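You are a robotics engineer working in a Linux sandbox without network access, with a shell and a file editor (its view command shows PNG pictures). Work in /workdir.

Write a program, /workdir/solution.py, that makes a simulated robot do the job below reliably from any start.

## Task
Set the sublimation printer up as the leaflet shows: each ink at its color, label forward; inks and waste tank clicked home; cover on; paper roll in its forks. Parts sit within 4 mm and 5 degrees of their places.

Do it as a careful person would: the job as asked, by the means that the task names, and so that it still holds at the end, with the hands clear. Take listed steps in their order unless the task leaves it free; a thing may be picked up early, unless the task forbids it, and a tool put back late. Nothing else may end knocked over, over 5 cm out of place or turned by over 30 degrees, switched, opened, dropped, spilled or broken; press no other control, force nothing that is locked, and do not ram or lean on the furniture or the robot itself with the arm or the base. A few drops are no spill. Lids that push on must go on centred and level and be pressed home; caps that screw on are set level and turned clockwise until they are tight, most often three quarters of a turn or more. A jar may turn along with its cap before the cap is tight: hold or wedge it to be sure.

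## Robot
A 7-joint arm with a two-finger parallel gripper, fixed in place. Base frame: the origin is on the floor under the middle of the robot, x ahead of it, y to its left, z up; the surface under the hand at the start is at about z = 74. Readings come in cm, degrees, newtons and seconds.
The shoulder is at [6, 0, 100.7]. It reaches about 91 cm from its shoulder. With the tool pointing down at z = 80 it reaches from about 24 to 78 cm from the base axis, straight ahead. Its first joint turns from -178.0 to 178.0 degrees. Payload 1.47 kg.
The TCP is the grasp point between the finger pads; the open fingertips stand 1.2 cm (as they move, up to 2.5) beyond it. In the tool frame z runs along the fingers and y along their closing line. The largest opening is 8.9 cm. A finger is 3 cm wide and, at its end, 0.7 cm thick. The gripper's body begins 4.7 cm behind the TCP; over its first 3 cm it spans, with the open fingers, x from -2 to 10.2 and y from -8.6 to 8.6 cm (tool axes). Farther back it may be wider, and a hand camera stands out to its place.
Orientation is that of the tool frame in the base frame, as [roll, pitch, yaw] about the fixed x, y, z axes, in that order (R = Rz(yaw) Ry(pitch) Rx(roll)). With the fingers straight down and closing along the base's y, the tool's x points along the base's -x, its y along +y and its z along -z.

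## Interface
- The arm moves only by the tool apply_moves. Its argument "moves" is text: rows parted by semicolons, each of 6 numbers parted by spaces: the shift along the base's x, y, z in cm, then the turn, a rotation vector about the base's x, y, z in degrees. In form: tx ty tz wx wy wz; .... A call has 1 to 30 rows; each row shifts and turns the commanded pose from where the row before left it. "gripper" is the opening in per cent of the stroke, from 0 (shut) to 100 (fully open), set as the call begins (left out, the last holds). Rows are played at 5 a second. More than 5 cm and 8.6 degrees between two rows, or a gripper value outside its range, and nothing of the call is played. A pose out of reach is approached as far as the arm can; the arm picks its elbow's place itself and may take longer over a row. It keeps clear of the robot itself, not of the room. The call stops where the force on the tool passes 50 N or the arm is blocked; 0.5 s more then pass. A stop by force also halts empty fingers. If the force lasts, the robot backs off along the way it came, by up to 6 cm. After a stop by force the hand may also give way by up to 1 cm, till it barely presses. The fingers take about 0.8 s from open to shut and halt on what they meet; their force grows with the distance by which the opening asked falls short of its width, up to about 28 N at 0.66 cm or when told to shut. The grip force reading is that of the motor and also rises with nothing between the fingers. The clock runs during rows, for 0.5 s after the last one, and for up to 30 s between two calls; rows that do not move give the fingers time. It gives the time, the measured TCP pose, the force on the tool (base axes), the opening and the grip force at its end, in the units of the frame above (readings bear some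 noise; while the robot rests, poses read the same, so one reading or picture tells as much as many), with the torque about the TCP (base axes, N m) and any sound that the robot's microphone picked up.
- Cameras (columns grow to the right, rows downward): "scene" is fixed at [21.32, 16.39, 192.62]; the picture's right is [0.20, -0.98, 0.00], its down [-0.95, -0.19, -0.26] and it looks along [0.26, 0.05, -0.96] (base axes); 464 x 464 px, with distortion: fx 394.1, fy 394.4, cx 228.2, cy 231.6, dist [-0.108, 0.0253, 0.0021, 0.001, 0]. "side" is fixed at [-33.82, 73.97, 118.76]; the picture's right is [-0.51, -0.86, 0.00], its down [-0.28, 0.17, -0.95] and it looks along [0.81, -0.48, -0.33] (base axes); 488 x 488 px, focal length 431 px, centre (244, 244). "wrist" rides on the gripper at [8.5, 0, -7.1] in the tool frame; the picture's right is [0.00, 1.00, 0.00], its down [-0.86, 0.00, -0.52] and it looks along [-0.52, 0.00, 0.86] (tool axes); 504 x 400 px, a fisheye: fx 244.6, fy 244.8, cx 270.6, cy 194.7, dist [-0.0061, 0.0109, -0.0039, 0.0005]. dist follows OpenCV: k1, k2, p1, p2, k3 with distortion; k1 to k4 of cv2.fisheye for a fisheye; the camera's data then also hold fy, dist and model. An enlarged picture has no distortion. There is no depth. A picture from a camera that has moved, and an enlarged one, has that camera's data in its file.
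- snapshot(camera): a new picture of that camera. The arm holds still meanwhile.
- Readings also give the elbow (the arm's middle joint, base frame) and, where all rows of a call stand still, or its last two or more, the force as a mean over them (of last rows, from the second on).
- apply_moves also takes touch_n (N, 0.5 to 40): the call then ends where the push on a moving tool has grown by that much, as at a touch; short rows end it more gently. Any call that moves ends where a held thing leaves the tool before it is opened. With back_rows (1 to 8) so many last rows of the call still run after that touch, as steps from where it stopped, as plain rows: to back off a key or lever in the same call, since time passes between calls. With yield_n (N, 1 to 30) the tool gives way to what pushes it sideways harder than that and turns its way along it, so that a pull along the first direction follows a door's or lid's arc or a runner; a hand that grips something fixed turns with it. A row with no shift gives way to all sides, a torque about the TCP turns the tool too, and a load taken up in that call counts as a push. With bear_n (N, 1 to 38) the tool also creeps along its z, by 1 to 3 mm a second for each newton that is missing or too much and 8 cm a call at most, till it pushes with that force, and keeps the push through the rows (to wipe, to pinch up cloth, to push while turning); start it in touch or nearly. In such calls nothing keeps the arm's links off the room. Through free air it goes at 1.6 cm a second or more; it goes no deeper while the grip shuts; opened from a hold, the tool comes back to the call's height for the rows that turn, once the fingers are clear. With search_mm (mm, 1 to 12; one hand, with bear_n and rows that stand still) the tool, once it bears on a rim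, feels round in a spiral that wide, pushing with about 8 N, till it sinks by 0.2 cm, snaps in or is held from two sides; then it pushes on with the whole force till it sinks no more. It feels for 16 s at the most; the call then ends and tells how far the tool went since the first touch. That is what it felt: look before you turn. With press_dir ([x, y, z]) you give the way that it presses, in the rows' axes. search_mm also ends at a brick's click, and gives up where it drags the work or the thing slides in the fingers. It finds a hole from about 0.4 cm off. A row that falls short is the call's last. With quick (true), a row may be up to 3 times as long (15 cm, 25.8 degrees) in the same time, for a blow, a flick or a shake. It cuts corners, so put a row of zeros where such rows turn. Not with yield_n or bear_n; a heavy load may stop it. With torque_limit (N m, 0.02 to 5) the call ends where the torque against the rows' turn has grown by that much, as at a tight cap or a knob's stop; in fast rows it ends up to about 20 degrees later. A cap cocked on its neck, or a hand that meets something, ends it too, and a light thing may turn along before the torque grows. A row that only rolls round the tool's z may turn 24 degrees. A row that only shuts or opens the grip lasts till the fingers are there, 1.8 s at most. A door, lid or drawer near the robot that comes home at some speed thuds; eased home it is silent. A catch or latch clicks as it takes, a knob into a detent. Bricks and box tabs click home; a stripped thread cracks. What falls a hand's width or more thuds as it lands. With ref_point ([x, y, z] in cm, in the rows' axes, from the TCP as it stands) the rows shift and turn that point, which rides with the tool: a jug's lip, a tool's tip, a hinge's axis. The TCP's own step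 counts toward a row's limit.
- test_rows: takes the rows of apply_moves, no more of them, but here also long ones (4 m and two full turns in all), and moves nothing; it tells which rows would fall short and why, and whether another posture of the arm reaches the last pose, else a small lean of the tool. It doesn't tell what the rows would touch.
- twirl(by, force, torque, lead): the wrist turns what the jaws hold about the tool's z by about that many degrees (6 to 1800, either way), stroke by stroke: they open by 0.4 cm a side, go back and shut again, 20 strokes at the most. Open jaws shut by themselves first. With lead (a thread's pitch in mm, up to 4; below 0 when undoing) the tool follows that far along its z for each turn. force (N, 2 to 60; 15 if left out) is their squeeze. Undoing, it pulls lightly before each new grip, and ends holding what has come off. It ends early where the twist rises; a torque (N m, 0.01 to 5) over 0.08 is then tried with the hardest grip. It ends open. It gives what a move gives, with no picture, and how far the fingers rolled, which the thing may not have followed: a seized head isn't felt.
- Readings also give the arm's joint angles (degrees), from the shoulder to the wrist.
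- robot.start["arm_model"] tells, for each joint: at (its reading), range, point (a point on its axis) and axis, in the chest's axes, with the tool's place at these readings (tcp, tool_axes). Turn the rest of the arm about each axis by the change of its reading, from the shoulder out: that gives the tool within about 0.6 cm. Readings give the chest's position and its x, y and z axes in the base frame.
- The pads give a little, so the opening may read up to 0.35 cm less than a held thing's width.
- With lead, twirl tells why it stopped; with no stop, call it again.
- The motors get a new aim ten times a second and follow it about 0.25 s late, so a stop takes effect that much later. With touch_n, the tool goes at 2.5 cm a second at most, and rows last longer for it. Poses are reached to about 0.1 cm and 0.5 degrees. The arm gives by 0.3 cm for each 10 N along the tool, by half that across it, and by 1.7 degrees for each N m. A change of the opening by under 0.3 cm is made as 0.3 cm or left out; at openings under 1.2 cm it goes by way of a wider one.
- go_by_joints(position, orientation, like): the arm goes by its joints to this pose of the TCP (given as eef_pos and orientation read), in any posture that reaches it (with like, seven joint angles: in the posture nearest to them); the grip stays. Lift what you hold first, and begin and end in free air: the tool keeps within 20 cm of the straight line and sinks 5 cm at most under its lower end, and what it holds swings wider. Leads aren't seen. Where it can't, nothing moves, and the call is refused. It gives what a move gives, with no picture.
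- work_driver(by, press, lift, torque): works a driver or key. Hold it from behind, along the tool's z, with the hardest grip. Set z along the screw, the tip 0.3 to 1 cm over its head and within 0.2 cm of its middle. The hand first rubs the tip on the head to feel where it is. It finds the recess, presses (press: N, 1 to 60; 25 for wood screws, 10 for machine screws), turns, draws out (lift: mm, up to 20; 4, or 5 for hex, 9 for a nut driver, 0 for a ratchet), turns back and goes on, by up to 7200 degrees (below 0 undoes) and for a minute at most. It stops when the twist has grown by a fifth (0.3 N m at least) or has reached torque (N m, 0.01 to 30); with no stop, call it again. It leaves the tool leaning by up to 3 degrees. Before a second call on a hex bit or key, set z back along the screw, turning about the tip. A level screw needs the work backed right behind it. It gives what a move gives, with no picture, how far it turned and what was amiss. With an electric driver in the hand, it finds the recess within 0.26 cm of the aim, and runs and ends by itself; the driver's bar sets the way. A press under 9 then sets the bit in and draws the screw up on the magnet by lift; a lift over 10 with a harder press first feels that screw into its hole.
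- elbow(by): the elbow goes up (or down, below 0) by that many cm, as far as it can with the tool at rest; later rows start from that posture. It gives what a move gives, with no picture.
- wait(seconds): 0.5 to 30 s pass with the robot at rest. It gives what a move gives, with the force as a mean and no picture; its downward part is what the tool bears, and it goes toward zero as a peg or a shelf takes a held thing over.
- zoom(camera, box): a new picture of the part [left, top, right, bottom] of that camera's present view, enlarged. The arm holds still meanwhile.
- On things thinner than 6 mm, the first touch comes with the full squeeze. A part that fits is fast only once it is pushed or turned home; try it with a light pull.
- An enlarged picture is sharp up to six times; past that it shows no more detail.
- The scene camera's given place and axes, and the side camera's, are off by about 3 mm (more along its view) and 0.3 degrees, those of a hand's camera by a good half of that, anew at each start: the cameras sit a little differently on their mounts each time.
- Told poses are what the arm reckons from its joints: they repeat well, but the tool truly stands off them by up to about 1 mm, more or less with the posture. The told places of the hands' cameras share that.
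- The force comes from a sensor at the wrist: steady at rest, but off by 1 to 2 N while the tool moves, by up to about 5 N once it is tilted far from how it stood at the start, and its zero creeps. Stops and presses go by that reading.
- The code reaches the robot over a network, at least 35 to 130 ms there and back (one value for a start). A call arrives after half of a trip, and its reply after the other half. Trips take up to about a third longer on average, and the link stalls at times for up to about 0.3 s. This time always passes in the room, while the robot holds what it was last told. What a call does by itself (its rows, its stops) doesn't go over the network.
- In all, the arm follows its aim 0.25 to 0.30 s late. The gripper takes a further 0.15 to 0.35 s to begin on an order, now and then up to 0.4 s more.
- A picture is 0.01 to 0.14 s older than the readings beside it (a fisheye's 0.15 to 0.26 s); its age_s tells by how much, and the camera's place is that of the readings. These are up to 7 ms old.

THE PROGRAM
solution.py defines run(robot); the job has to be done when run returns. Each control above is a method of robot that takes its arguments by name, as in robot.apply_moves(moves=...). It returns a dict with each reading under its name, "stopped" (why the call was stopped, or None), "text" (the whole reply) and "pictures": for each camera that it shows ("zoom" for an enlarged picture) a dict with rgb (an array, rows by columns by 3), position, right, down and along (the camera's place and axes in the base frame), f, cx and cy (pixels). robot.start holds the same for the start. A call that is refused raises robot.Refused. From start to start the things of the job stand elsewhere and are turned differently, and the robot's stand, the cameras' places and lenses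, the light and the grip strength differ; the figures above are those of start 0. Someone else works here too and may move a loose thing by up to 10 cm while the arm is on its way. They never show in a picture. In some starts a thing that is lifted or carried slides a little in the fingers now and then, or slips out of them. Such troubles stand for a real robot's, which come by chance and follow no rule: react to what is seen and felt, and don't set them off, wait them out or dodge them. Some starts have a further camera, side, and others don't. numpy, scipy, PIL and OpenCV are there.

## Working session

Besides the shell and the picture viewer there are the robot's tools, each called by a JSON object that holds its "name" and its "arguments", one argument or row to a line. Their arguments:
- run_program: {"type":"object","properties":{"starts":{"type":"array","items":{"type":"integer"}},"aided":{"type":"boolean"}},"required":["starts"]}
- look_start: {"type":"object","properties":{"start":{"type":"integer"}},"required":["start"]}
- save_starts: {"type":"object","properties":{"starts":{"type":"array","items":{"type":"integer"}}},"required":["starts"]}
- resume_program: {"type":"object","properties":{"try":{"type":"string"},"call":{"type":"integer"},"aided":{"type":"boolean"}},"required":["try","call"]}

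Start 0 reads:
time: 0.0
eef_pos: [39.51, 12.56, 106.98]
orientation: [-180.0, 0.0, -179.9]
wrist_force: [0.0, 0.0, 0.0]
ft_torque: [0.0, 0.0, 0.0]
width: 8.88
grasp_force: 0.0
joint angles: [71.0, -32.0, -38.0, 122.2, -19.2, 84.3, -140.7]
elbow: [5.1, -12.41, 127.71]
chest position: [0.01, -0.0, 100.73]
chest axes: [[1.0, 0.0002, 0.0], [-0.0002, 1.0, 0.0], [0.0, 0.0, 1.0]]
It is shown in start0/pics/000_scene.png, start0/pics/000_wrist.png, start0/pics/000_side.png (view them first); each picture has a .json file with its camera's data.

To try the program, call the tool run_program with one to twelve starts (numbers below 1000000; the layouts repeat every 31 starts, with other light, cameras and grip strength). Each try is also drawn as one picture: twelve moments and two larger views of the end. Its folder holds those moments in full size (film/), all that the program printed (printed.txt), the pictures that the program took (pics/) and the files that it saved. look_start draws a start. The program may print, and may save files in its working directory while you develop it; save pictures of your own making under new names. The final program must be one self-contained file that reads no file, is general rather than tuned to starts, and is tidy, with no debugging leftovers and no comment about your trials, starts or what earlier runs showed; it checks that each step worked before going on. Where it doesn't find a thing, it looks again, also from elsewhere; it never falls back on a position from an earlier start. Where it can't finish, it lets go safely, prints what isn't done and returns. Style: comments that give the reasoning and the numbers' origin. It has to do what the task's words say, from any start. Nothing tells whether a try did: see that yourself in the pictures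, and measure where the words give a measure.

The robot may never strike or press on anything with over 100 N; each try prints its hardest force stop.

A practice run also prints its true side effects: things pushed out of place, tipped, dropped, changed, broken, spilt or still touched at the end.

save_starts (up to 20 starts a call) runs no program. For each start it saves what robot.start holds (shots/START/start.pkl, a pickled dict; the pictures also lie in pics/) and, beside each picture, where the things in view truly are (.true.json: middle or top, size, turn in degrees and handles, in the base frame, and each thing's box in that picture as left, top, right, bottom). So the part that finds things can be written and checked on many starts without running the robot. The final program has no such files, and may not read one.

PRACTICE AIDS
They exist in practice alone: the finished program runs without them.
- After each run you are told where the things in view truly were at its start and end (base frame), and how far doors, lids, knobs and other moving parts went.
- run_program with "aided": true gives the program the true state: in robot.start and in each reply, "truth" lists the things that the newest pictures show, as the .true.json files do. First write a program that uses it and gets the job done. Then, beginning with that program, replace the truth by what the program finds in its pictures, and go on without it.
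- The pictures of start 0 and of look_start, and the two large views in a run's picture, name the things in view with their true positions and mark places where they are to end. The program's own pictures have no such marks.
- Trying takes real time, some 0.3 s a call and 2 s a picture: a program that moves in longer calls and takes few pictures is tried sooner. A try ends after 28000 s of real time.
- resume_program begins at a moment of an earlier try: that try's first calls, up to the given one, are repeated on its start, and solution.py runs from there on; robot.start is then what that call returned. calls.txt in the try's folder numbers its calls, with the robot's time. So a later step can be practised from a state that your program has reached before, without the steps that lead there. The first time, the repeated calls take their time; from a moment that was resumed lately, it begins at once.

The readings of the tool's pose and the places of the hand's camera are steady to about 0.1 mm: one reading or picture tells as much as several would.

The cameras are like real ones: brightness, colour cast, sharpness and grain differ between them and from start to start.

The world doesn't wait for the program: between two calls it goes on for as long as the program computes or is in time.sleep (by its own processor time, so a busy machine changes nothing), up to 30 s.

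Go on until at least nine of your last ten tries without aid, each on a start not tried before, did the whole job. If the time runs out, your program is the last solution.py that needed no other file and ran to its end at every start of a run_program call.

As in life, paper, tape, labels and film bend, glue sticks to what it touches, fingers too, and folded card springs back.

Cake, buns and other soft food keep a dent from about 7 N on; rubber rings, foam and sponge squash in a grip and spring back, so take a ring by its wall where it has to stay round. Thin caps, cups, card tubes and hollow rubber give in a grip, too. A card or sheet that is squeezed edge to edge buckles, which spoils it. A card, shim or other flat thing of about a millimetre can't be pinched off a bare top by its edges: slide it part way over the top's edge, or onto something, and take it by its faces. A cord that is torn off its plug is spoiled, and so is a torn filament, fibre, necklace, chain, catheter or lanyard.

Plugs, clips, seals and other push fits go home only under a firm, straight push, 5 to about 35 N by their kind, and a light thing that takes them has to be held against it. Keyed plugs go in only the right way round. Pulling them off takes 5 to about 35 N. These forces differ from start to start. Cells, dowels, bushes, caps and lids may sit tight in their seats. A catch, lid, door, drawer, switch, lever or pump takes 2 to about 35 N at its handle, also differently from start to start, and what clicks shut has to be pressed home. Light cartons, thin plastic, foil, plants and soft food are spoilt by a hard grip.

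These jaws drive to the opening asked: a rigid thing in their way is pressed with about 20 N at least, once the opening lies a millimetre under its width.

```bash
cd /workdir; ls -laR . | head -50; cat start0/pics/*.json; nproc; free -g; python3 -V; python3 -c "import cv2, scipy, numpy; print(cv2.__version__, scipy.__version__, numpy.__version__)"
```

```text
.:
total 16
drwxr-xr-x  4 agent agent 4096 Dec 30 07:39 .
drwxr-xr-x 22 root  root  4096 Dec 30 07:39 ..
drwxr-xr-x  2 agent agent 4096 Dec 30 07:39 pics
drwxr-xr-x  3 agent agent 4096 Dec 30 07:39 start0

./pics:
total 8
drwxr-xr-x 2 agent agent 4096 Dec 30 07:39 .
drwxr-xr-x 4 agent agent 4096 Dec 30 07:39 ..

./start0:
total 12
drwxr-xr-x 3 agent agent 4096 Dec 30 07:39 .
drwxr-xr-x 4 agent agent 4096 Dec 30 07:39 ..
drwxr-xr-x 2 agent agent 4096 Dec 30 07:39 pics

./start0/pics:
total 976
drwxr-xr-x 2 agent agent   4096 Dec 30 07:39 .
drwxr-xr-x 3 agent agent   4096 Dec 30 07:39 ..
-rw-r--r-- 1 agent agent    270 Jan  1  1970 000_scene.json
-rw-r--r-- 1 agent agent 360364 Jan  1  1970 000_scene.png
-rw-r--r-- 1 agent agent    198 Jan  1  1970 000_side.json
-rw-r--r-- 1 agent agent 341908 Jan  1  1970 000_side.png
-rw-r--r-- 1 agent agent    269 Jan  1  1970 000_wrist.json
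-rw-r--r-- 1 agent agent 271185 Jan  1  1970 000_wrist.png
{"position": [21.32, 16.39, 192.62], "right": [0.195, -0.9808, 0.0], "down": [-0.946, -0.1881, -0.2642], "along": [0.2591, 0.0515, -0.9645], "f": 394.1, "cx": 228.2, "cy": 231.6, "fy": 394.4, "dist": [-0.108, 0.0253, 0.0021, 0.001, 0], "model": "radial", "age_s": 0.081}{"position": [-33.82, 73.97, 118.76], "right": [-0.5129, -0.8585, 0.0], "down": [-0.2803, 0.1675, -0.9452], "along": [0.8114, -0.4848, -0.3265], "f": 430.6, "cx": 244.0, "cy": 244.0, "age_s": 0.078}{"position": [30.99, 12.56, 113.91], "right": [-0.0013, 1.0, 0.0004], "down": [0.8559, 0.0008, 0.5171], "along": [0.5171, 0.001, -0.8559], "f": 244.6, "cx": 270.6, "cy": 194.7, "fy": 244.8, "dist": [-0.0061, 0.0109, -0.0039, 0.0005], "model": "fisheye", "age_s": 0.227}2
               total        used        free      shared  buff/cache   available
Mem:               3           0           3           0           0           3
Swap:              0           0           0
Python 3.13.15
4.12.0 1.16.1 2.3.5
```

View /workdir/start0/pics/000_scene.png

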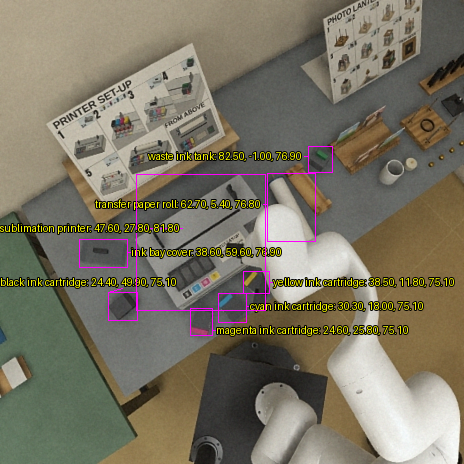

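View /workdir/start0/pics/000_wrist.png

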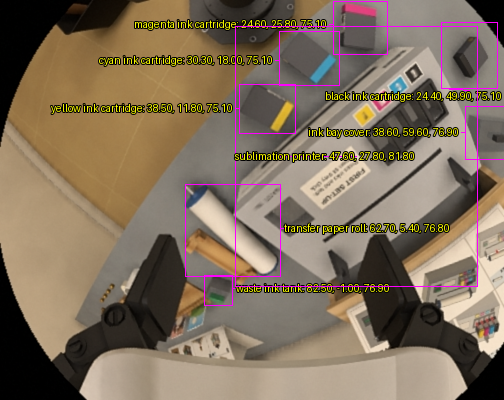

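View /workdir/start0/pics/000_side.png

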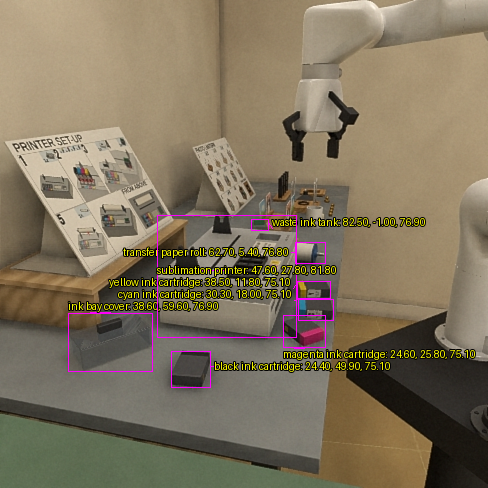

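{"name": "save_starts", "arguments": {
  "starts": [0,1,2,3,4,5,6,7,8,9,10,11,12,13,14,15,16,17,18,19]
}}

```text
shots/0: start.pkl, pics/000_scene.true.json, pics/000_wrist.true.json, pics/000_side.true.json
shots/1: start.pkl, pics/000_scene.true.json, pics/000_wrist.true.json, pics/000_side.true.json
shots/2: start.pkl, pics/000_scene.true.json, pics/000_wrist.true.json, pics/000_side.true.json
shots/3: start.pkl, pics/000_scene.true.json, pics/000_wrist.true.json, pics/000_side.true.json
shots/4: start.pkl, pics/000_scene.true.json, pics/000_wrist.true.json, pics/000_side.true.json
shots/5: start.pkl, pics/000_scene.true.json, pics/000_wrist.true.json, pics/000_side.true.json
shots/6: start.pkl, pics/000_scene.true.json, pics/000_wrist.true.json, pics/000_side.true.json
shots/7: start.pkl, pics/000_scene.true.json, pics/000_wrist.true.json, pics/000_side.true.json
shots/8: start.pkl, pics/000_scene.true.json, pics/000_wrist.true.json, pics/000_side.true.json
shots/9: start.pkl, pics/000_scene.true.json, pics/000_wrist.true.json, pics/000_side.true.json
shots/10: start.pkl, pics/000_scene.true.json, pics/000_wrist.true.json, pics/000_side.true.json
shots/11: start.pkl, pics/000_scene.true.json, pics/000_wrist.true.json, pics/000_side.true.json
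shots/12: start.pkl, pics/000_scene.true.json, pics/000_wrist.true.json, pics/000_side.true.json
shots/13: start.pkl, pics/000_scene.true.json, pics/000_wrist.true.json, pics/000_side.true.json
shots/14: start.pkl, pics/000_scene.true.json, pics/000_wrist.true.json, pics/000_side.true.json
shots/15: start.pkl, pics/000_scene.true.json, pics/000_wrist.true.json, pics/000_side.true.json
shots/16: start.pkl, pics/000_scene.true.json, pics/000_wrist.true.json, pics/000_side.true.json
shots/17: start.pkl, pics/000_scene.true.json, pics/000_wrist.true.json, pics/000_side.true.json
shots/18: start.pkl, pics/000_scene.true.json, pics/000_wrist.true.json, pics/000_side.true.json
shots/19: start.pkl, pics/000_scene.true.json, pics/000_wrist.true.json, pics/000_side.true.json
```

{"name": "look_start", "arguments": {
  "start": 1
}}

```text
time: 0.0
eef_pos: [48.02, -11.03, 109.51]
orientation: [-180.0, -0.1, 180.0]
wrist_force: [0.0, 0.0, 0.0]
ft_torque: [0.0, 0.0, 0.0]
width: 8.89
grasp_force: 0.1
joint angles: [-59.2, -11.2, 39.7, 104.9, 7.1, 83.8, 159.2]
elbow: [8.01, 3.2, 130.21]
chest position: [-0.0, -0.02, 100.69]
chest axes: [[1.0, 0.0002, 0.0], [-0.0002, 1.0, 0.0], [0.0, 0.0, 1.0]]
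pictures: runs/002_start1/pics/000_scene.png, runs/002_start1/pics/000_wrist.png, runs/002_start1/pics/000_side.png
```

```bash
cd /workdir; ls shots/0 shots/0/pics; cat shots/0/pics/000_scene.true.json; echo; python3 -c "
import pickle
d=pickle.load(open('shots/0/start.pkl','rb'))
for k,v in d.items():
    if k=='pictures':
        for c,p in v.items(): print(c,{a:(b if a!='rgb' else b.shape) for a,b in p.items()})
    else: print(k,':',v)
"
```

```text
shots/0:
pics
start.pkl

shots/0/pics:
000_scene.json
000_scene.png
000_scene.true.json
000_side.json
000_side.png
000_side.true.json
000_wrist.json
000_wrist.png
000_wrist.true.json
{"time_s": 0.0, "things": [{"name": "ink bay cover", "centre": [38.6, 59.6, 76.9], "size": [13.0, 6.8, 5.9], "yaw": -84.0, "tilt": 0, "foot_top_z": [74.0, 79.9], "box": [79, 239, 127, 267]}, {"name": "transfer paper roll", "centre": [62.7, 5.4, 76.8], "size": [27.6, 5.6, 5.6], "yaw": 36.0, "tilt": 0, "foot_top_z": [74.0, 79.6], "box": [267, 173, 315, 241]}, {"name": "waste ink tank", "centre": [82.5, -1.0, 76.9], "size": [5.0, 5.6, 5.8], "yaw": -116.0, "tilt": 0, "foot_top_z": [74.0, 79.8], "box": [308, 146, 332, 172]}, {"name": "black ink cartridge", "centre": [24.4, 49.9, 75.1], "size": [2.2, 5.0, 7.0], "yaw": 142.0, "tilt": 90, "foot_top_z": [74.0, 76.2], "box": [108, 292, 137, 320]}, {"name": "cyan ink cartridge", "centre": [30.3, 18.0, 75.1], "size": [2.2, 5.0, 7.0], "yaw": -127.0, "tilt": 90, "foot_top_z": [74.0, 76.2], "box": [218, 293, 246, 322]}, {"name": "magenta ink cartridge", "centre": [24.6, 25.8, 75.1], "size": [2.2, 5.0, 7.0], "yaw": -1.0, "tilt": 90, "foot_top_z": [74.0, 76.2], "box": [190, 308, 212, 335]}, {"name": "yellow ink cartridge", "centre": [38.5, 11.8, 75.1], "size": [2.2, 5.0, 7.0], "yaw": -120.0, "tilt": 90, "foot_top_z":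 [74.0, 76.2], "box": [243, 271, 269, 293]}, {"name": "sublimation printer", "centre": [47.6, 27.8, 81.8], "size": [36.0, 23.0, 15.6], "yaw": -45.0, "tilt": 0, "foot_top_z": [74.0, 89.6], "box": [136, 174, 265, 310]}]}
stopped : None
text : time: 0.0
eef_pos: [39.51, 12.56, 106.98]
orientation: [-180.0, 0.0, -179.9]
wrist_force: [0.0, 0.0, 0.0]
ft_torque: [0.0, 0.0, 0.0]
width: 8.88
grasp_force: 0.0
joint angles: [71.0, -32.0, -38.0, 122.2, -19.2, 84.3, -140.7]
elbow: [5.1, -12.41, 127.71]
chest position: [0.01, -0.0, 100.73]
chest axes: [[1.0, 0.0002, 0.0], [-0.0002, 1.0, 0.0], [0.0, 0.0, 1.0]]
time : 0.0
eef_pos : [39.51, 12.56, 106.98]
orientation : [-180.0, 0.0, -179.9]
wrist_force : [0.0, 0.0, 0.0]
ft_torque : [0.0, 0.0, 0.0]
width : 8.88
grasp_force : 0.0
joint angles : [71.0, -32.0, -38.0, 122.2, -19.2, 84.3, -140.7]
elbow : [5.1, -12.41, 127.71]
chest position : [0.01, -0.0, 100.73]
chest axes : [[1.0, 0.0002, 0.0], [-0.0002, 1.0, 0.0], [0.0, 0.0, 1.0]]
scene {'position': array([ 21.32,  16.39, 192.62]), 'right': array([ 0.195 , -0.9808,  0.    ]), 'down': array([-0.946 , -0.1881, -0.2642]), 'along': array([ 0.2591,  0.0515, -0.9645]), 'f': 394.1, 'cx': 228.2, 'cy': 231.6, 'fy': 394.4, 'dist': array([-0.108 ,  0.0253,  0.0021,  0.001 ,  0.    ]), 'model': 'radial', 'age_s': 0.081, 'rgb': (464, 464, 3)}
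wrist {'position': array([ 30.99,  12.56, 113.91]), 'right': array([-1.3e-03,  1.0e+00,  4.0e-04]), 'down': array([8.559e-01, 8.000e-04, 5.171e-01]), 'along': array([ 0.5171,  0.001 , -0.8559]), 'f': 244.6, 'cx': 270.6, 'cy': 194.7, 'fy': 244.8, 'dist': array([-0.0061,  0.0109, -0.0039,  0.0005]), 'model': 'fisheye', 'age_s': 0.227, 'rgb': (400, 504, 3)}
side {'position': array([-33.82,  73.97, 118.76]), 'right': array([-0.5129, -0.8585,  0.    ]), 'down': array([-0.2803,  0.1675, -0.9452]), 'along': array([ 0.8114, -0.4848, -0.3265]), 'f': 430.6, 'cx': 244.0, 'cy': 244.0, 'age_s': 0.078, 'rgb': (488, 488, 3)}
arm_model : {'at': [71.01, -32.04, -38.01, 122.2, -19.18, 84.34, -140.66], 'range': [[-175.0, 175.0], [-116.0, 118.0], [-175.0, 175.0], [-3.0, 181.0], [-175.0, 175.0], [-95.0, 178.0], [-175.0, 175.0]], 'point': [[6.0, 0.0, 0.0], [6.0, 0.0, 0.0], [0.94, -14.7, 24.84], [5.14, -12.43, 27.03], [33.63, 7.71, 30.96], [33.63, 7.71, 30.96], [39.51, 12.54, 21.26]], 'axis': [[0.0, 0.0, 1.0], [-0.9456, 0.3254, 0.0], [-0.1726, -0.5016, 0.8477], [-0.5752, 0.75, 0.3267], [0.7686, 0.6322, -0.098], [-0.6353, 0.7723, -0.0003], [0.0007, 0.0001, -1.0]], 'slides': [False, False, False, False, False, False, False], 'tcp': [39.52, 12.54, 6.28], 'tool_axes': [[-1.0, -0.0018, -0.0007], [-0.0018, 1.0, 0.0001], [0.0007, 0.0001, -1.0]]}
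```

View /workdir/runs/002_start1/pics/000_scene.png

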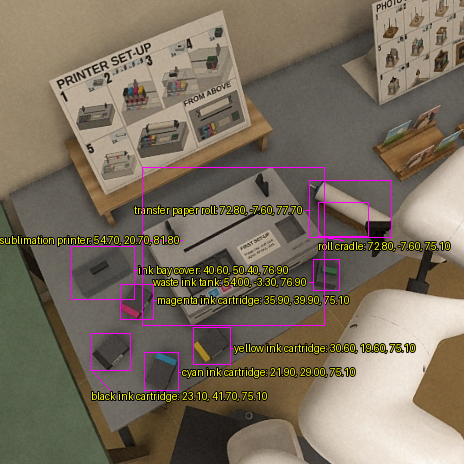

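{"name": "save_starts", "arguments": {
  "starts": [20,21,22,23,24,25,26,27,28,29,30]
}}

```text
shots/20: start.pkl, pics/000_scene.true.json, pics/000_wrist.true.json, pics/000_side.true.json
shots/21: start.pkl, pics/000_scene.true.json, pics/000_wrist.true.json, pics/000_side.true.json
shots/22: start.pkl, pics/000_scene.true.json, pics/000_wrist.true.json, pics/000_side.true.json
shots/23: start.pkl, pics/000_scene.true.json, pics/000_wrist.true.json, pics/000_side.true.json
shots/24: start.pkl, pics/000_scene.true.json, pics/000_wrist.true.json, pics/000_side.true.json
shots/25: start.pkl, pics/000_scene.true.json, pics/000_wrist.true.json, pics/000_side.true.json
shots/26: start.pkl, pics/000_scene.true.json, pics/000_wrist.true.json, pics/000_side.true.json
shots/27: start.pkl, pics/000_scene.true.json, pics/000_wrist.true.json, pics/000_side.true.json
shots/28: start.pkl, pics/000_scene.true.json, pics/000_wrist.true.json, pics/000_side.true.json
shots/29: start.pkl, pics/000_scene.true.json, pics/000_wrist.true.json, pics/000_side.true.json
shots/30: start.pkl, pics/000_scene.true.json, pics/000_wrist.true.json, pics/000_side.true.json
```

```bash
cd /workdir; cat > /tmp/summ.py <<'E'
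import json,glob,pickle,os
for s in range(31):
    th={}
    for f in glob.glob(f'shots/{s}/pics/*.true.json'):
        for t in json.load(open(f))['things']: th[t['name']]=t
    d=pickle.load(open(f'shots/{s}/start.pkl','rb'))
    print('==',s,d['eef_pos'],list(d['pictures']), d['pictures']['scene']['position'], d['chest position'])
    for n,t in sorted(th.items()):
        print('   ',n,t['centre'],t['size'],t['yaw'],t['tilt'],t['foot_top_z'],{k:v for k,v in t.items() if k not in('name','centre','size','yaw','tilt','foot_top_z','box')} or '')
E
python3 /tmp/summ.py | head -120
```

```text
== 0 [39.51, 12.56, 106.98] ['scene', 'wrist', 'side'] [ 21.32  16.39 192.62] [0.01, -0.0, 100.73]
    black ink cartridge [24.4, 49.9, 75.1] [2.2, 5.0, 7.0] 142.0 90 [74.0, 76.2] 
    cyan ink cartridge [30.3, 18.0, 75.1] [2.2, 5.0, 7.0] -127.0 90 [74.0, 76.2] 
    ink bay cover [38.6, 59.6, 76.9] [13.0, 6.8, 5.9] -84.0 0 [74.0, 79.9] 
    magenta ink cartridge [24.6, 25.8, 75.1] [2.2, 5.0, 7.0] -1.0 90 [74.0, 76.2] 
    sublimation printer [47.6, 27.8, 81.8] [36.0, 23.0, 15.6] -45.0 0 [74.0, 89.6] 
    transfer paper roll [62.7, 5.4, 76.8] [27.6, 5.6, 5.6] 36.0 0 [74.0, 79.6] 
    waste ink tank [82.5, -1.0, 76.9] [5.0, 5.6, 5.8] -116.0 0 [74.0, 79.8] 
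    yellow ink cartridge [38.5, 11.8, 75.1] [2.2, 5.0, 7.0] -120.0 90 [74.0, 76.2] 
== 1 [48.02, -11.03, 109.51] ['scene', 'wrist', 'side'] [ 13.07  11.28 179.83] [-0.0, -0.02, 100.69]
    black ink cartridge [23.1, 41.7, 75.1] [2.2, 5.0, 7.0] -28.0 90 [74.0, 76.2] 
    cyan ink cartridge [21.9, 29.0, 75.1] [2.2, 5.0, 7.0] 173.0 90 [74.0, 76.2] 
    ink bay cover [40.6, 50.4, 76.9] [13.0, 6.8, 5.9] 137.0 0 [74.0, 79.9] 
    magenta ink cartridge [35.9, 39.9, 75.1] [2.2, 5.0, 7.0] -13.0 90 [74.0, 76.2] 
    roll cradle [72.8, -7.6, 75.1] [6.0, 18.0, 2.2] -18.0 0 [74.0, 76.2] 
    sublimation printer [54.7, 20.7, 81.8] [36.0, 23.0, 15.6] -45.0 0 [74.0, 89.6] 
    transfer paper roll [72.8, -7.6, 77.7] [27.6, 5.6, 5.6] 72.0 0 [74.9, 80.5] 
    waste ink tank [54.0, -3.3, 76.9] [5.0, 5.6, 5.8] -88.0 0 [74.0, 79.8] 
    yellow ink cartridge [30.6, 19.6, 75.1] [2.2, 5.0, 7.0] -37.0 90 [74.0, 76.2] 
== 2 [17.8, -33.82, 112.67] ['scene', 'wrist', 'side'] [ 29.54 -34.26 188.66] [-0.0, 0.0, 100.69]
    black ink cartridge [58.0, 16.4, 75.1] [2.2, 5.0, 7.0] 28.0 90 [74.0, 76.2] 
    cyan ink cartridge [35.4, 3.9, 75.1] [2.2, 5.0, 7.0] 65.0 90 [74.0, 76.2] 
    ink bay cover [67.1, 3.9, 76.9] [13.0, 6.8, 5.9] 141.0 0 [74.0, 79.9] 
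    magenta ink cartridge [46.2, 14.4, 75.1] [2.2, 5.0, 7.0] 147.0 90 [74.0, 76.2] 
    transfer paper roll [50.6, -62.9, 77.7] [27.6, 5.6, 5.6] -1.0 0 [74.9, 80.5] 
    waste ink tank [53.1, -51.2, 76.9] [5.0, 5.6, 5.8] 79.0 0 [74.0, 79.8] 
    yellow ink cartridge [35.1, -9.1, 75.1] [2.2, 5.0, 7.0] -102.0 90 [74.0, 76.2] 
== 3 [7.34, -42.21, 113.23] ['scene', 'wrist', 'side'] [ 18.19 -33.77 190.03] [-0.0, 0.01, 100.71]
    black ink cartridge [39.7, -9.9, 75.1] [2.2, 5.0, 7.0] 109.0 90 [74.0, 76.2] 
    cyan ink cartridge [62.5, -36.2, 75.1] [2.2, 5.0, 7.0] 45.0 90 [74.0, 76.2] 
    ink bay cover [54.5, -5.5, 76.9] [13.0, 6.8, 5.9] -36.0 0 [74.0, 79.9] 
    magenta ink cartridge [54.2, -20.6, 75.1] [2.2, 5.0, 7.0] -7.0 90 [74.0, 76.2] 
    sublimation printer [34.9, -40.5, 81.8] [36.0, 23.0, 15.6] -135.0 0 [74.0, 89.6] 
    transfer paper roll [8.3, -70.9, 77.7] [27.6, 5.6, 5.6] -40.0 0 [74.9, 80.5] 
    waste ink tank [18.2, -58.8, 76.9] [5.0, 5.6, 5.8] 130.0 0 [74.0, 79.8] 
    yellow ink cartridge [70.3, -25.1, 75.1] [2.2, 5.0, 7.0] 82.0 90 [74.0, 76.2] 
== 4 [39.49, -5.64, 105.49] ['scene', 'wrist', 'side'] [ 35.4   -6.88 186.38] [0.0, -0.0, 100.7]
    black ink cartridge [44.6, 14.7, 75.1] [2.2, 5.0, 7.0] -84.0 90 [74.0, 76.2] 
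    cyan ink cartridge [53.2, 6.8, 75.1] [2.2, 5.0, 7.0] 77.0 90 [74.0, 76.2] 
    ink bay cover [75.0, 12.9, 76.9] [13.0, 6.8, 5.9] 133.0 0 [74.0, 79.9] 
    magenta ink cartridge [45.6, -18.8, 75.1] [2.2, 5.0, 7.0] 115.0 90 [74.0, 76.2] 
    sublimation printer [63.3, -19.0, 81.8] [36.0, 23.0, 15.6] -90.0 0 [74.0, 89.6] 
    transfer paper roll [70.0, -55.8, 77.7] [27.6, 5.6, 5.6] -19.0 0 [74.9, 80.5] 
    waste ink tank [59.6, -43.0, 76.9] [5.0, 5.6, 5.8] -7.0 0 [74.0, 79.8] 
    yellow ink cartridge [63.5, 13.8, 75.1] [2.2, 5.0, 7.0] 90.0 90 [74.0, 76.2] 
== 5 [40.61, 4.65, 103.26] ['scene', 'wrist', 'side'] [ 46.67  20.02 181.13] [-0.0, -0.02, 100.7]
    black ink cartridge [49.3, 47.9, 75.1] [2.2, 5.0, 7.0] 130.0 90 [74.0, 76.2] 
    cyan ink cartridge [46.9, 27.5, 75.1] [2.2, 5.0, 7.0] -47.0 90 [74.0, 76.2] 
    ink bay cover [42.8, 56.9, 76.9] [13.0, 6.8, 5.9] 33.0 0 [74.0, 79.9] 
    magenta ink cartridge [70.5, 51.2, 75.1] [2.2, 5.0, 7.0] -131.0 90 [74.0, 76.2] 
    sublimation printer [65.3, 31.3, 81.8] [36.0, 23.0, 15.6] -45.0 0 [74.0, 89.6] 
    transfer paper roll [82.1, 15.0, 76.8] [27.6, 5.6, 5.6] -132.0 0 [74.0, 79.6] 
    waste ink tank [60.8, 10.3, 76.9] [5.0, 5.6, 5.8] -72.0 0 [74.0, 79.8] 
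    yellow ink cartridge [37.7, 38.4, 75.1] [2.2, 5.0, 7.0] -92.0 90 [74.0, 76.2] 
== 6 [37.99, 20.51, 110.06] ['scene', 'wrist', 'side'] [  3.17  29.98 186.69] [-0.01, 0.0, 100.69]
    black ink cartridge [5.3, 54.3, 75.1] [2.2, 5.0, 7.0] 23.0 90 [74.0, 76.2] 
    cyan ink cartridge [28.4, 74.4, 75.1] [2.2, 5.0, 7.0] -143.0 90 [74.0, 76.2] 
    ink bay cover [24.7, 54.2, 76.9] [13.0, 6.8, 5.9] -146.0 0 [74.0, 79.9] 
    magenta ink cartridge [14.2, 35.7, 75.1] [2.2, 5.0, 7.0] -131.0 90 [74.0, 76.2] 
    sublimation printer [40.5, 34.9, 81.8] [36.0, 23.0, 15.6] -45.0 0 [74.0, 89.6] 
    transfer paper roll [57.5, 12.8, 76.8] [27.6, 5.6, 5.6] 45.0 0 [74.0, 79.6] 
    waste ink tank [25.4, 25.3, 76.9] [5.0, 5.6, 5.8] -116.0 0 [74.0, 79.8] 
    yellow ink cartridge [8.6, 45.1, 75.1] [2.2, 5.0, 7.0] -125.0 90 [74.0, 76.2] 
== 7 [16.07, 33.11, 104.47] ['scene', 'wrist', 'side'] [ 48.5   -8.1  187.08] [0.01, 0.01, 100.7]
    black ink cartridge [25.2, 41.1, 75.1] [2.2, 5.0, 7.0] 142.0 90 [74.0, 76.2] 
    cyan ink cartridge [17.7, 50.6, 75.1] [2.2, 5.0, 7.0] -79.0 90 [74.0, 76.2] 
    ink bay cover [34.3, 51.1, 76.9] [13.0, 6.8, 5.9] -138.0 0 [74.0, 79.9] 
    magenta ink cartridge [28.8, 62.6, 75.1] [2.2, 5.0, 7.0] -110.0 90 [74.0, 76.2] 
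    sublimation printer [47.6, 27.8, 81.8] [36.0, 23.0, 15.6] -45.0 0 [74.0, 89.6] 
    transfer paper roll [82.5, 7.8, 77.7] [27.6, 5.6, 5.6] 43.0 0 [74.9, 80.5] 
    waste ink tank [54.7, -3.3, 76.9] [5.0, 5.6, 5.8] -97.0 0 [74.0, 79.8] 
    yellow ink cartridge [21.6, 29.5, 75.1] [2.2, 5.0, 7.0] 39.0 90 [74.0, 76.2] 
== 8 [40.31, 30.45, 111.39] ['scene', 'wrist', 'side'] [ 12.57  18.2  216.48] [-0.01, -0.0, 100.71]
    black ink cartridge [29.2, 36.6, 75.1] [2.2, 5.0, 7.0] -53.0 90 [74.0, 76.2] 
    cyan ink cartridge [25.4, 49.1, 75.1] [2.2, 5.0, 7.0] 161.0 90 [74.0, 76.2] 
    ink bay cover [46.8, 59.2, 76.9] [13.0, 6.8, 5.9] -28.0 0 [74.0, 79.9] 
    magenta ink cartridge [37.1, 52.6, 75.1] [2.2, 5.0, 7.0] 116.0 90 [74.0, 76.2] 
    sublimation printer [58.2, 31.3, 81.8] [36.0, 23.0, 15.6] -45.0 0 [74.0, 89.6] 
    transfer paper roll [89.6, 7.2, 77.7] [27.6, 5.6, 5.6] 63.0 0 [74.9, 80.5] 
    waste ink tank [67.2, 1.4, 76.9] [5.0, 5.6, 5.8] 59.0 0 [74.0, 79.8] 
    yellow ink cartridge [42.2, 23.1, 75.1] [2.2, 5.0, 7.0] -2.0 90 [74.0, 76.2] 
== 9 [23.73, -26.58, 111.43] ['scene', 'wrist', 'side'] [ 28.33   3.21 184.17] [0.01, -0.0, 100.71]
    black ink cartridge [58.2, 18.5, 75.1] [2.2, 5.0, 7.0] 0.0 90 [74.0, 76.2] 
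    cyan ink cartridge [46.4, 6.6, 75.1] [2.2, 5.0, 7.0] 20.0 90 [74.0, 76.2] 
    ink bay cover [63.4, 8.3, 76.9] [13.0, 6.8, 5.9] 146.0 0 [74.0, 79.9] 
    magenta ink cartridge [30.0, -8.8, 75.1] [2.2, 5.0, 7.0] 42.0 90 [74.0, 76.2] 
    sublimation printer [48.3, -19.0, 81.8] [36.0, 23.0, 15.6] -90.0 0 [74.0, 89.6] 
    transfer paper roll [52.9, -47.8, 77.7] [27.6, 5.6, 5.6] 22.0 0 [74.9, 80.5] 
    waste ink tank [31.0, -33.3, 76.9] [5.0, 5.6, 5.8] -67.0 0 [74.0, 79.8] 
    yellow ink cartridge [38.3, 21.3, 75.1] [2.2, 5.0, 7.0] -129.0 90 [74.0, 76.2] 
== 10 [42.91, 7.44, 109.33] ['scene', 'wrist', 'side'] [ 25.56 -16.94 218.06] [-0.0, 0.0, 100.69]
    black ink cartridge [11.2, 59.6, 75.1] [2.2, 5.0, 7.0] 156.0 90 [74.0, 76.2] 
    cyan ink cartridge [32.8, 23.8, 75.1] [2.2, 5.0, 7.0] -127.0 90 [74.0, 76.2] 
    ink bay cover [30.3, 63.9, 76.9] [13.0, 6.8, 5.9] 71.0 0 [74.0, 79.9] 
    magenta ink cartridge [13.0, 48.1, 75.1] [2.2, 5.0, 7.0] 38.0 90 [74.0, 76.2] 
    sublimation printer [47.6, 34.9, 81.8] [36.0, 23.0, 15.6] -45.0 0 [74.0, 89.6] 
    transfer paper roll [81.2, 15.6, 77.7] [27.6, 5.6, 5.6] 44.0 0 [74.9, 80.5] 
    waste ink tank [65.4, 12.5, 76.9] [5.0, 5.6, 5.8] 170.0 0 [74.0, 79.8] 
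    yellow ink cartridge [23.5, 45.2, 75.1] [2.2, 5.0, 7.0] -1.0 90 [74.0, 76.2] 
== 11 [25.33, 34.09, 105.77] ['scene', 'wrist', 'side'] [ 43.03  16.01 183.3 ] [0.01, 0.02, 100.7]
    black ink cartridge [18.4, 37.8, 75.1] [2.2, 5.0, 7.0] -69.0 90 [74.0, 76.2] 
    cyan ink cartridge [34.7, 38.6, 75.1] [2.2, 5.0, 7.0] 65.0 90 [74.0, 76.2] 
    ink bay cover [38.5, 52.7, 76.9] [13.0, 6.8, 5.9] -45.0 0 [74.0, 79.9] 
    magenta ink cartridge [37.0, 21.1, 75.1] [2.2, 5.0, 7.0] 36.0 90 [74.0, 76.2] 
    sublimation printer [58.2, 24.3, 81.8] [36.0, 23.0, 15.6] -45.0 0 [74.0, 89.6] 
    transfer paper roll [81.3, 6.3, 77.7] [27.6, 5.6, 5.6] 47.0 0 [74.9, 80.5] 
    waste ink tank [59.6, -1.5, 76.9] [5.0, 5.6, 5.8] -62.0 0 [74.0, 79.8] 
    yellow ink cartridge [26.1, 47.0, 75.1] [2.2, 5.0, 7.0] -10.0 90 [74.0, 76.2] 
== 12 [15.56, 45.68, 111.93] ['scene', 'wrist', 'side'] [ 30.78  11.18 189.09] [0.0, 0.02, 100.69]
    black ink cartridge [27.7, 48.8, 75.1] [2.2, 5.0, 7.0] 131.0 90 [74.0, 76.2] 
    cyan ink cartridge [20.1, 28.9, 75.1] [2.2, 5.0, 7.0] 149.0 90 [74.0, 76.2] 
    ink bay cover [36.0, 55.5, 76.9] [13.0, 6.8, 5.9] -26.0 0 [74.0, 79.9] 
    magenta ink cartridge [9.7, 46.0, 75.1] [2.2, 5.0, 7.0] 141.0 90 [74.0, 76.2] 
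    transfer paper roll [78.8, -5.0, 76.8] [27.6, 5.6, 5.6] -128.0 0 [74.0, 79.6] 
    waste ink tank [70.0, 14.7, 76.9] [5.0, 5.6, 5.8] 14.0 0 [74.0, 79.8] 
    yellow ink cartridge [21.1, 42.4, 75.1] [2.2, 5.0, 7.0] 12.0 90 [74.0, 76.2] 
== 13 [9.97, 37.9, 108.14] ['scene', 'wrist', 'side'] [ 37.77  -2.34 194.79] [-0.0, 0.0, 100.71]
    black ink cartridge [26.2, 38.2, 75.1] [2.2, 5.0, 7.0] 68.0 90 [74.0, 76.2] 
    cyan ink cartridge [21.8, 49.8, 75.1] [2.2, 5.0, 7.0] -119.0 90 [74.0, 76.2] 
    ink bay cover [39.7, 63.5, 76.9] [13.0, 6.8, 5.9] 63.0 0 [74.0, 79.9] 
```

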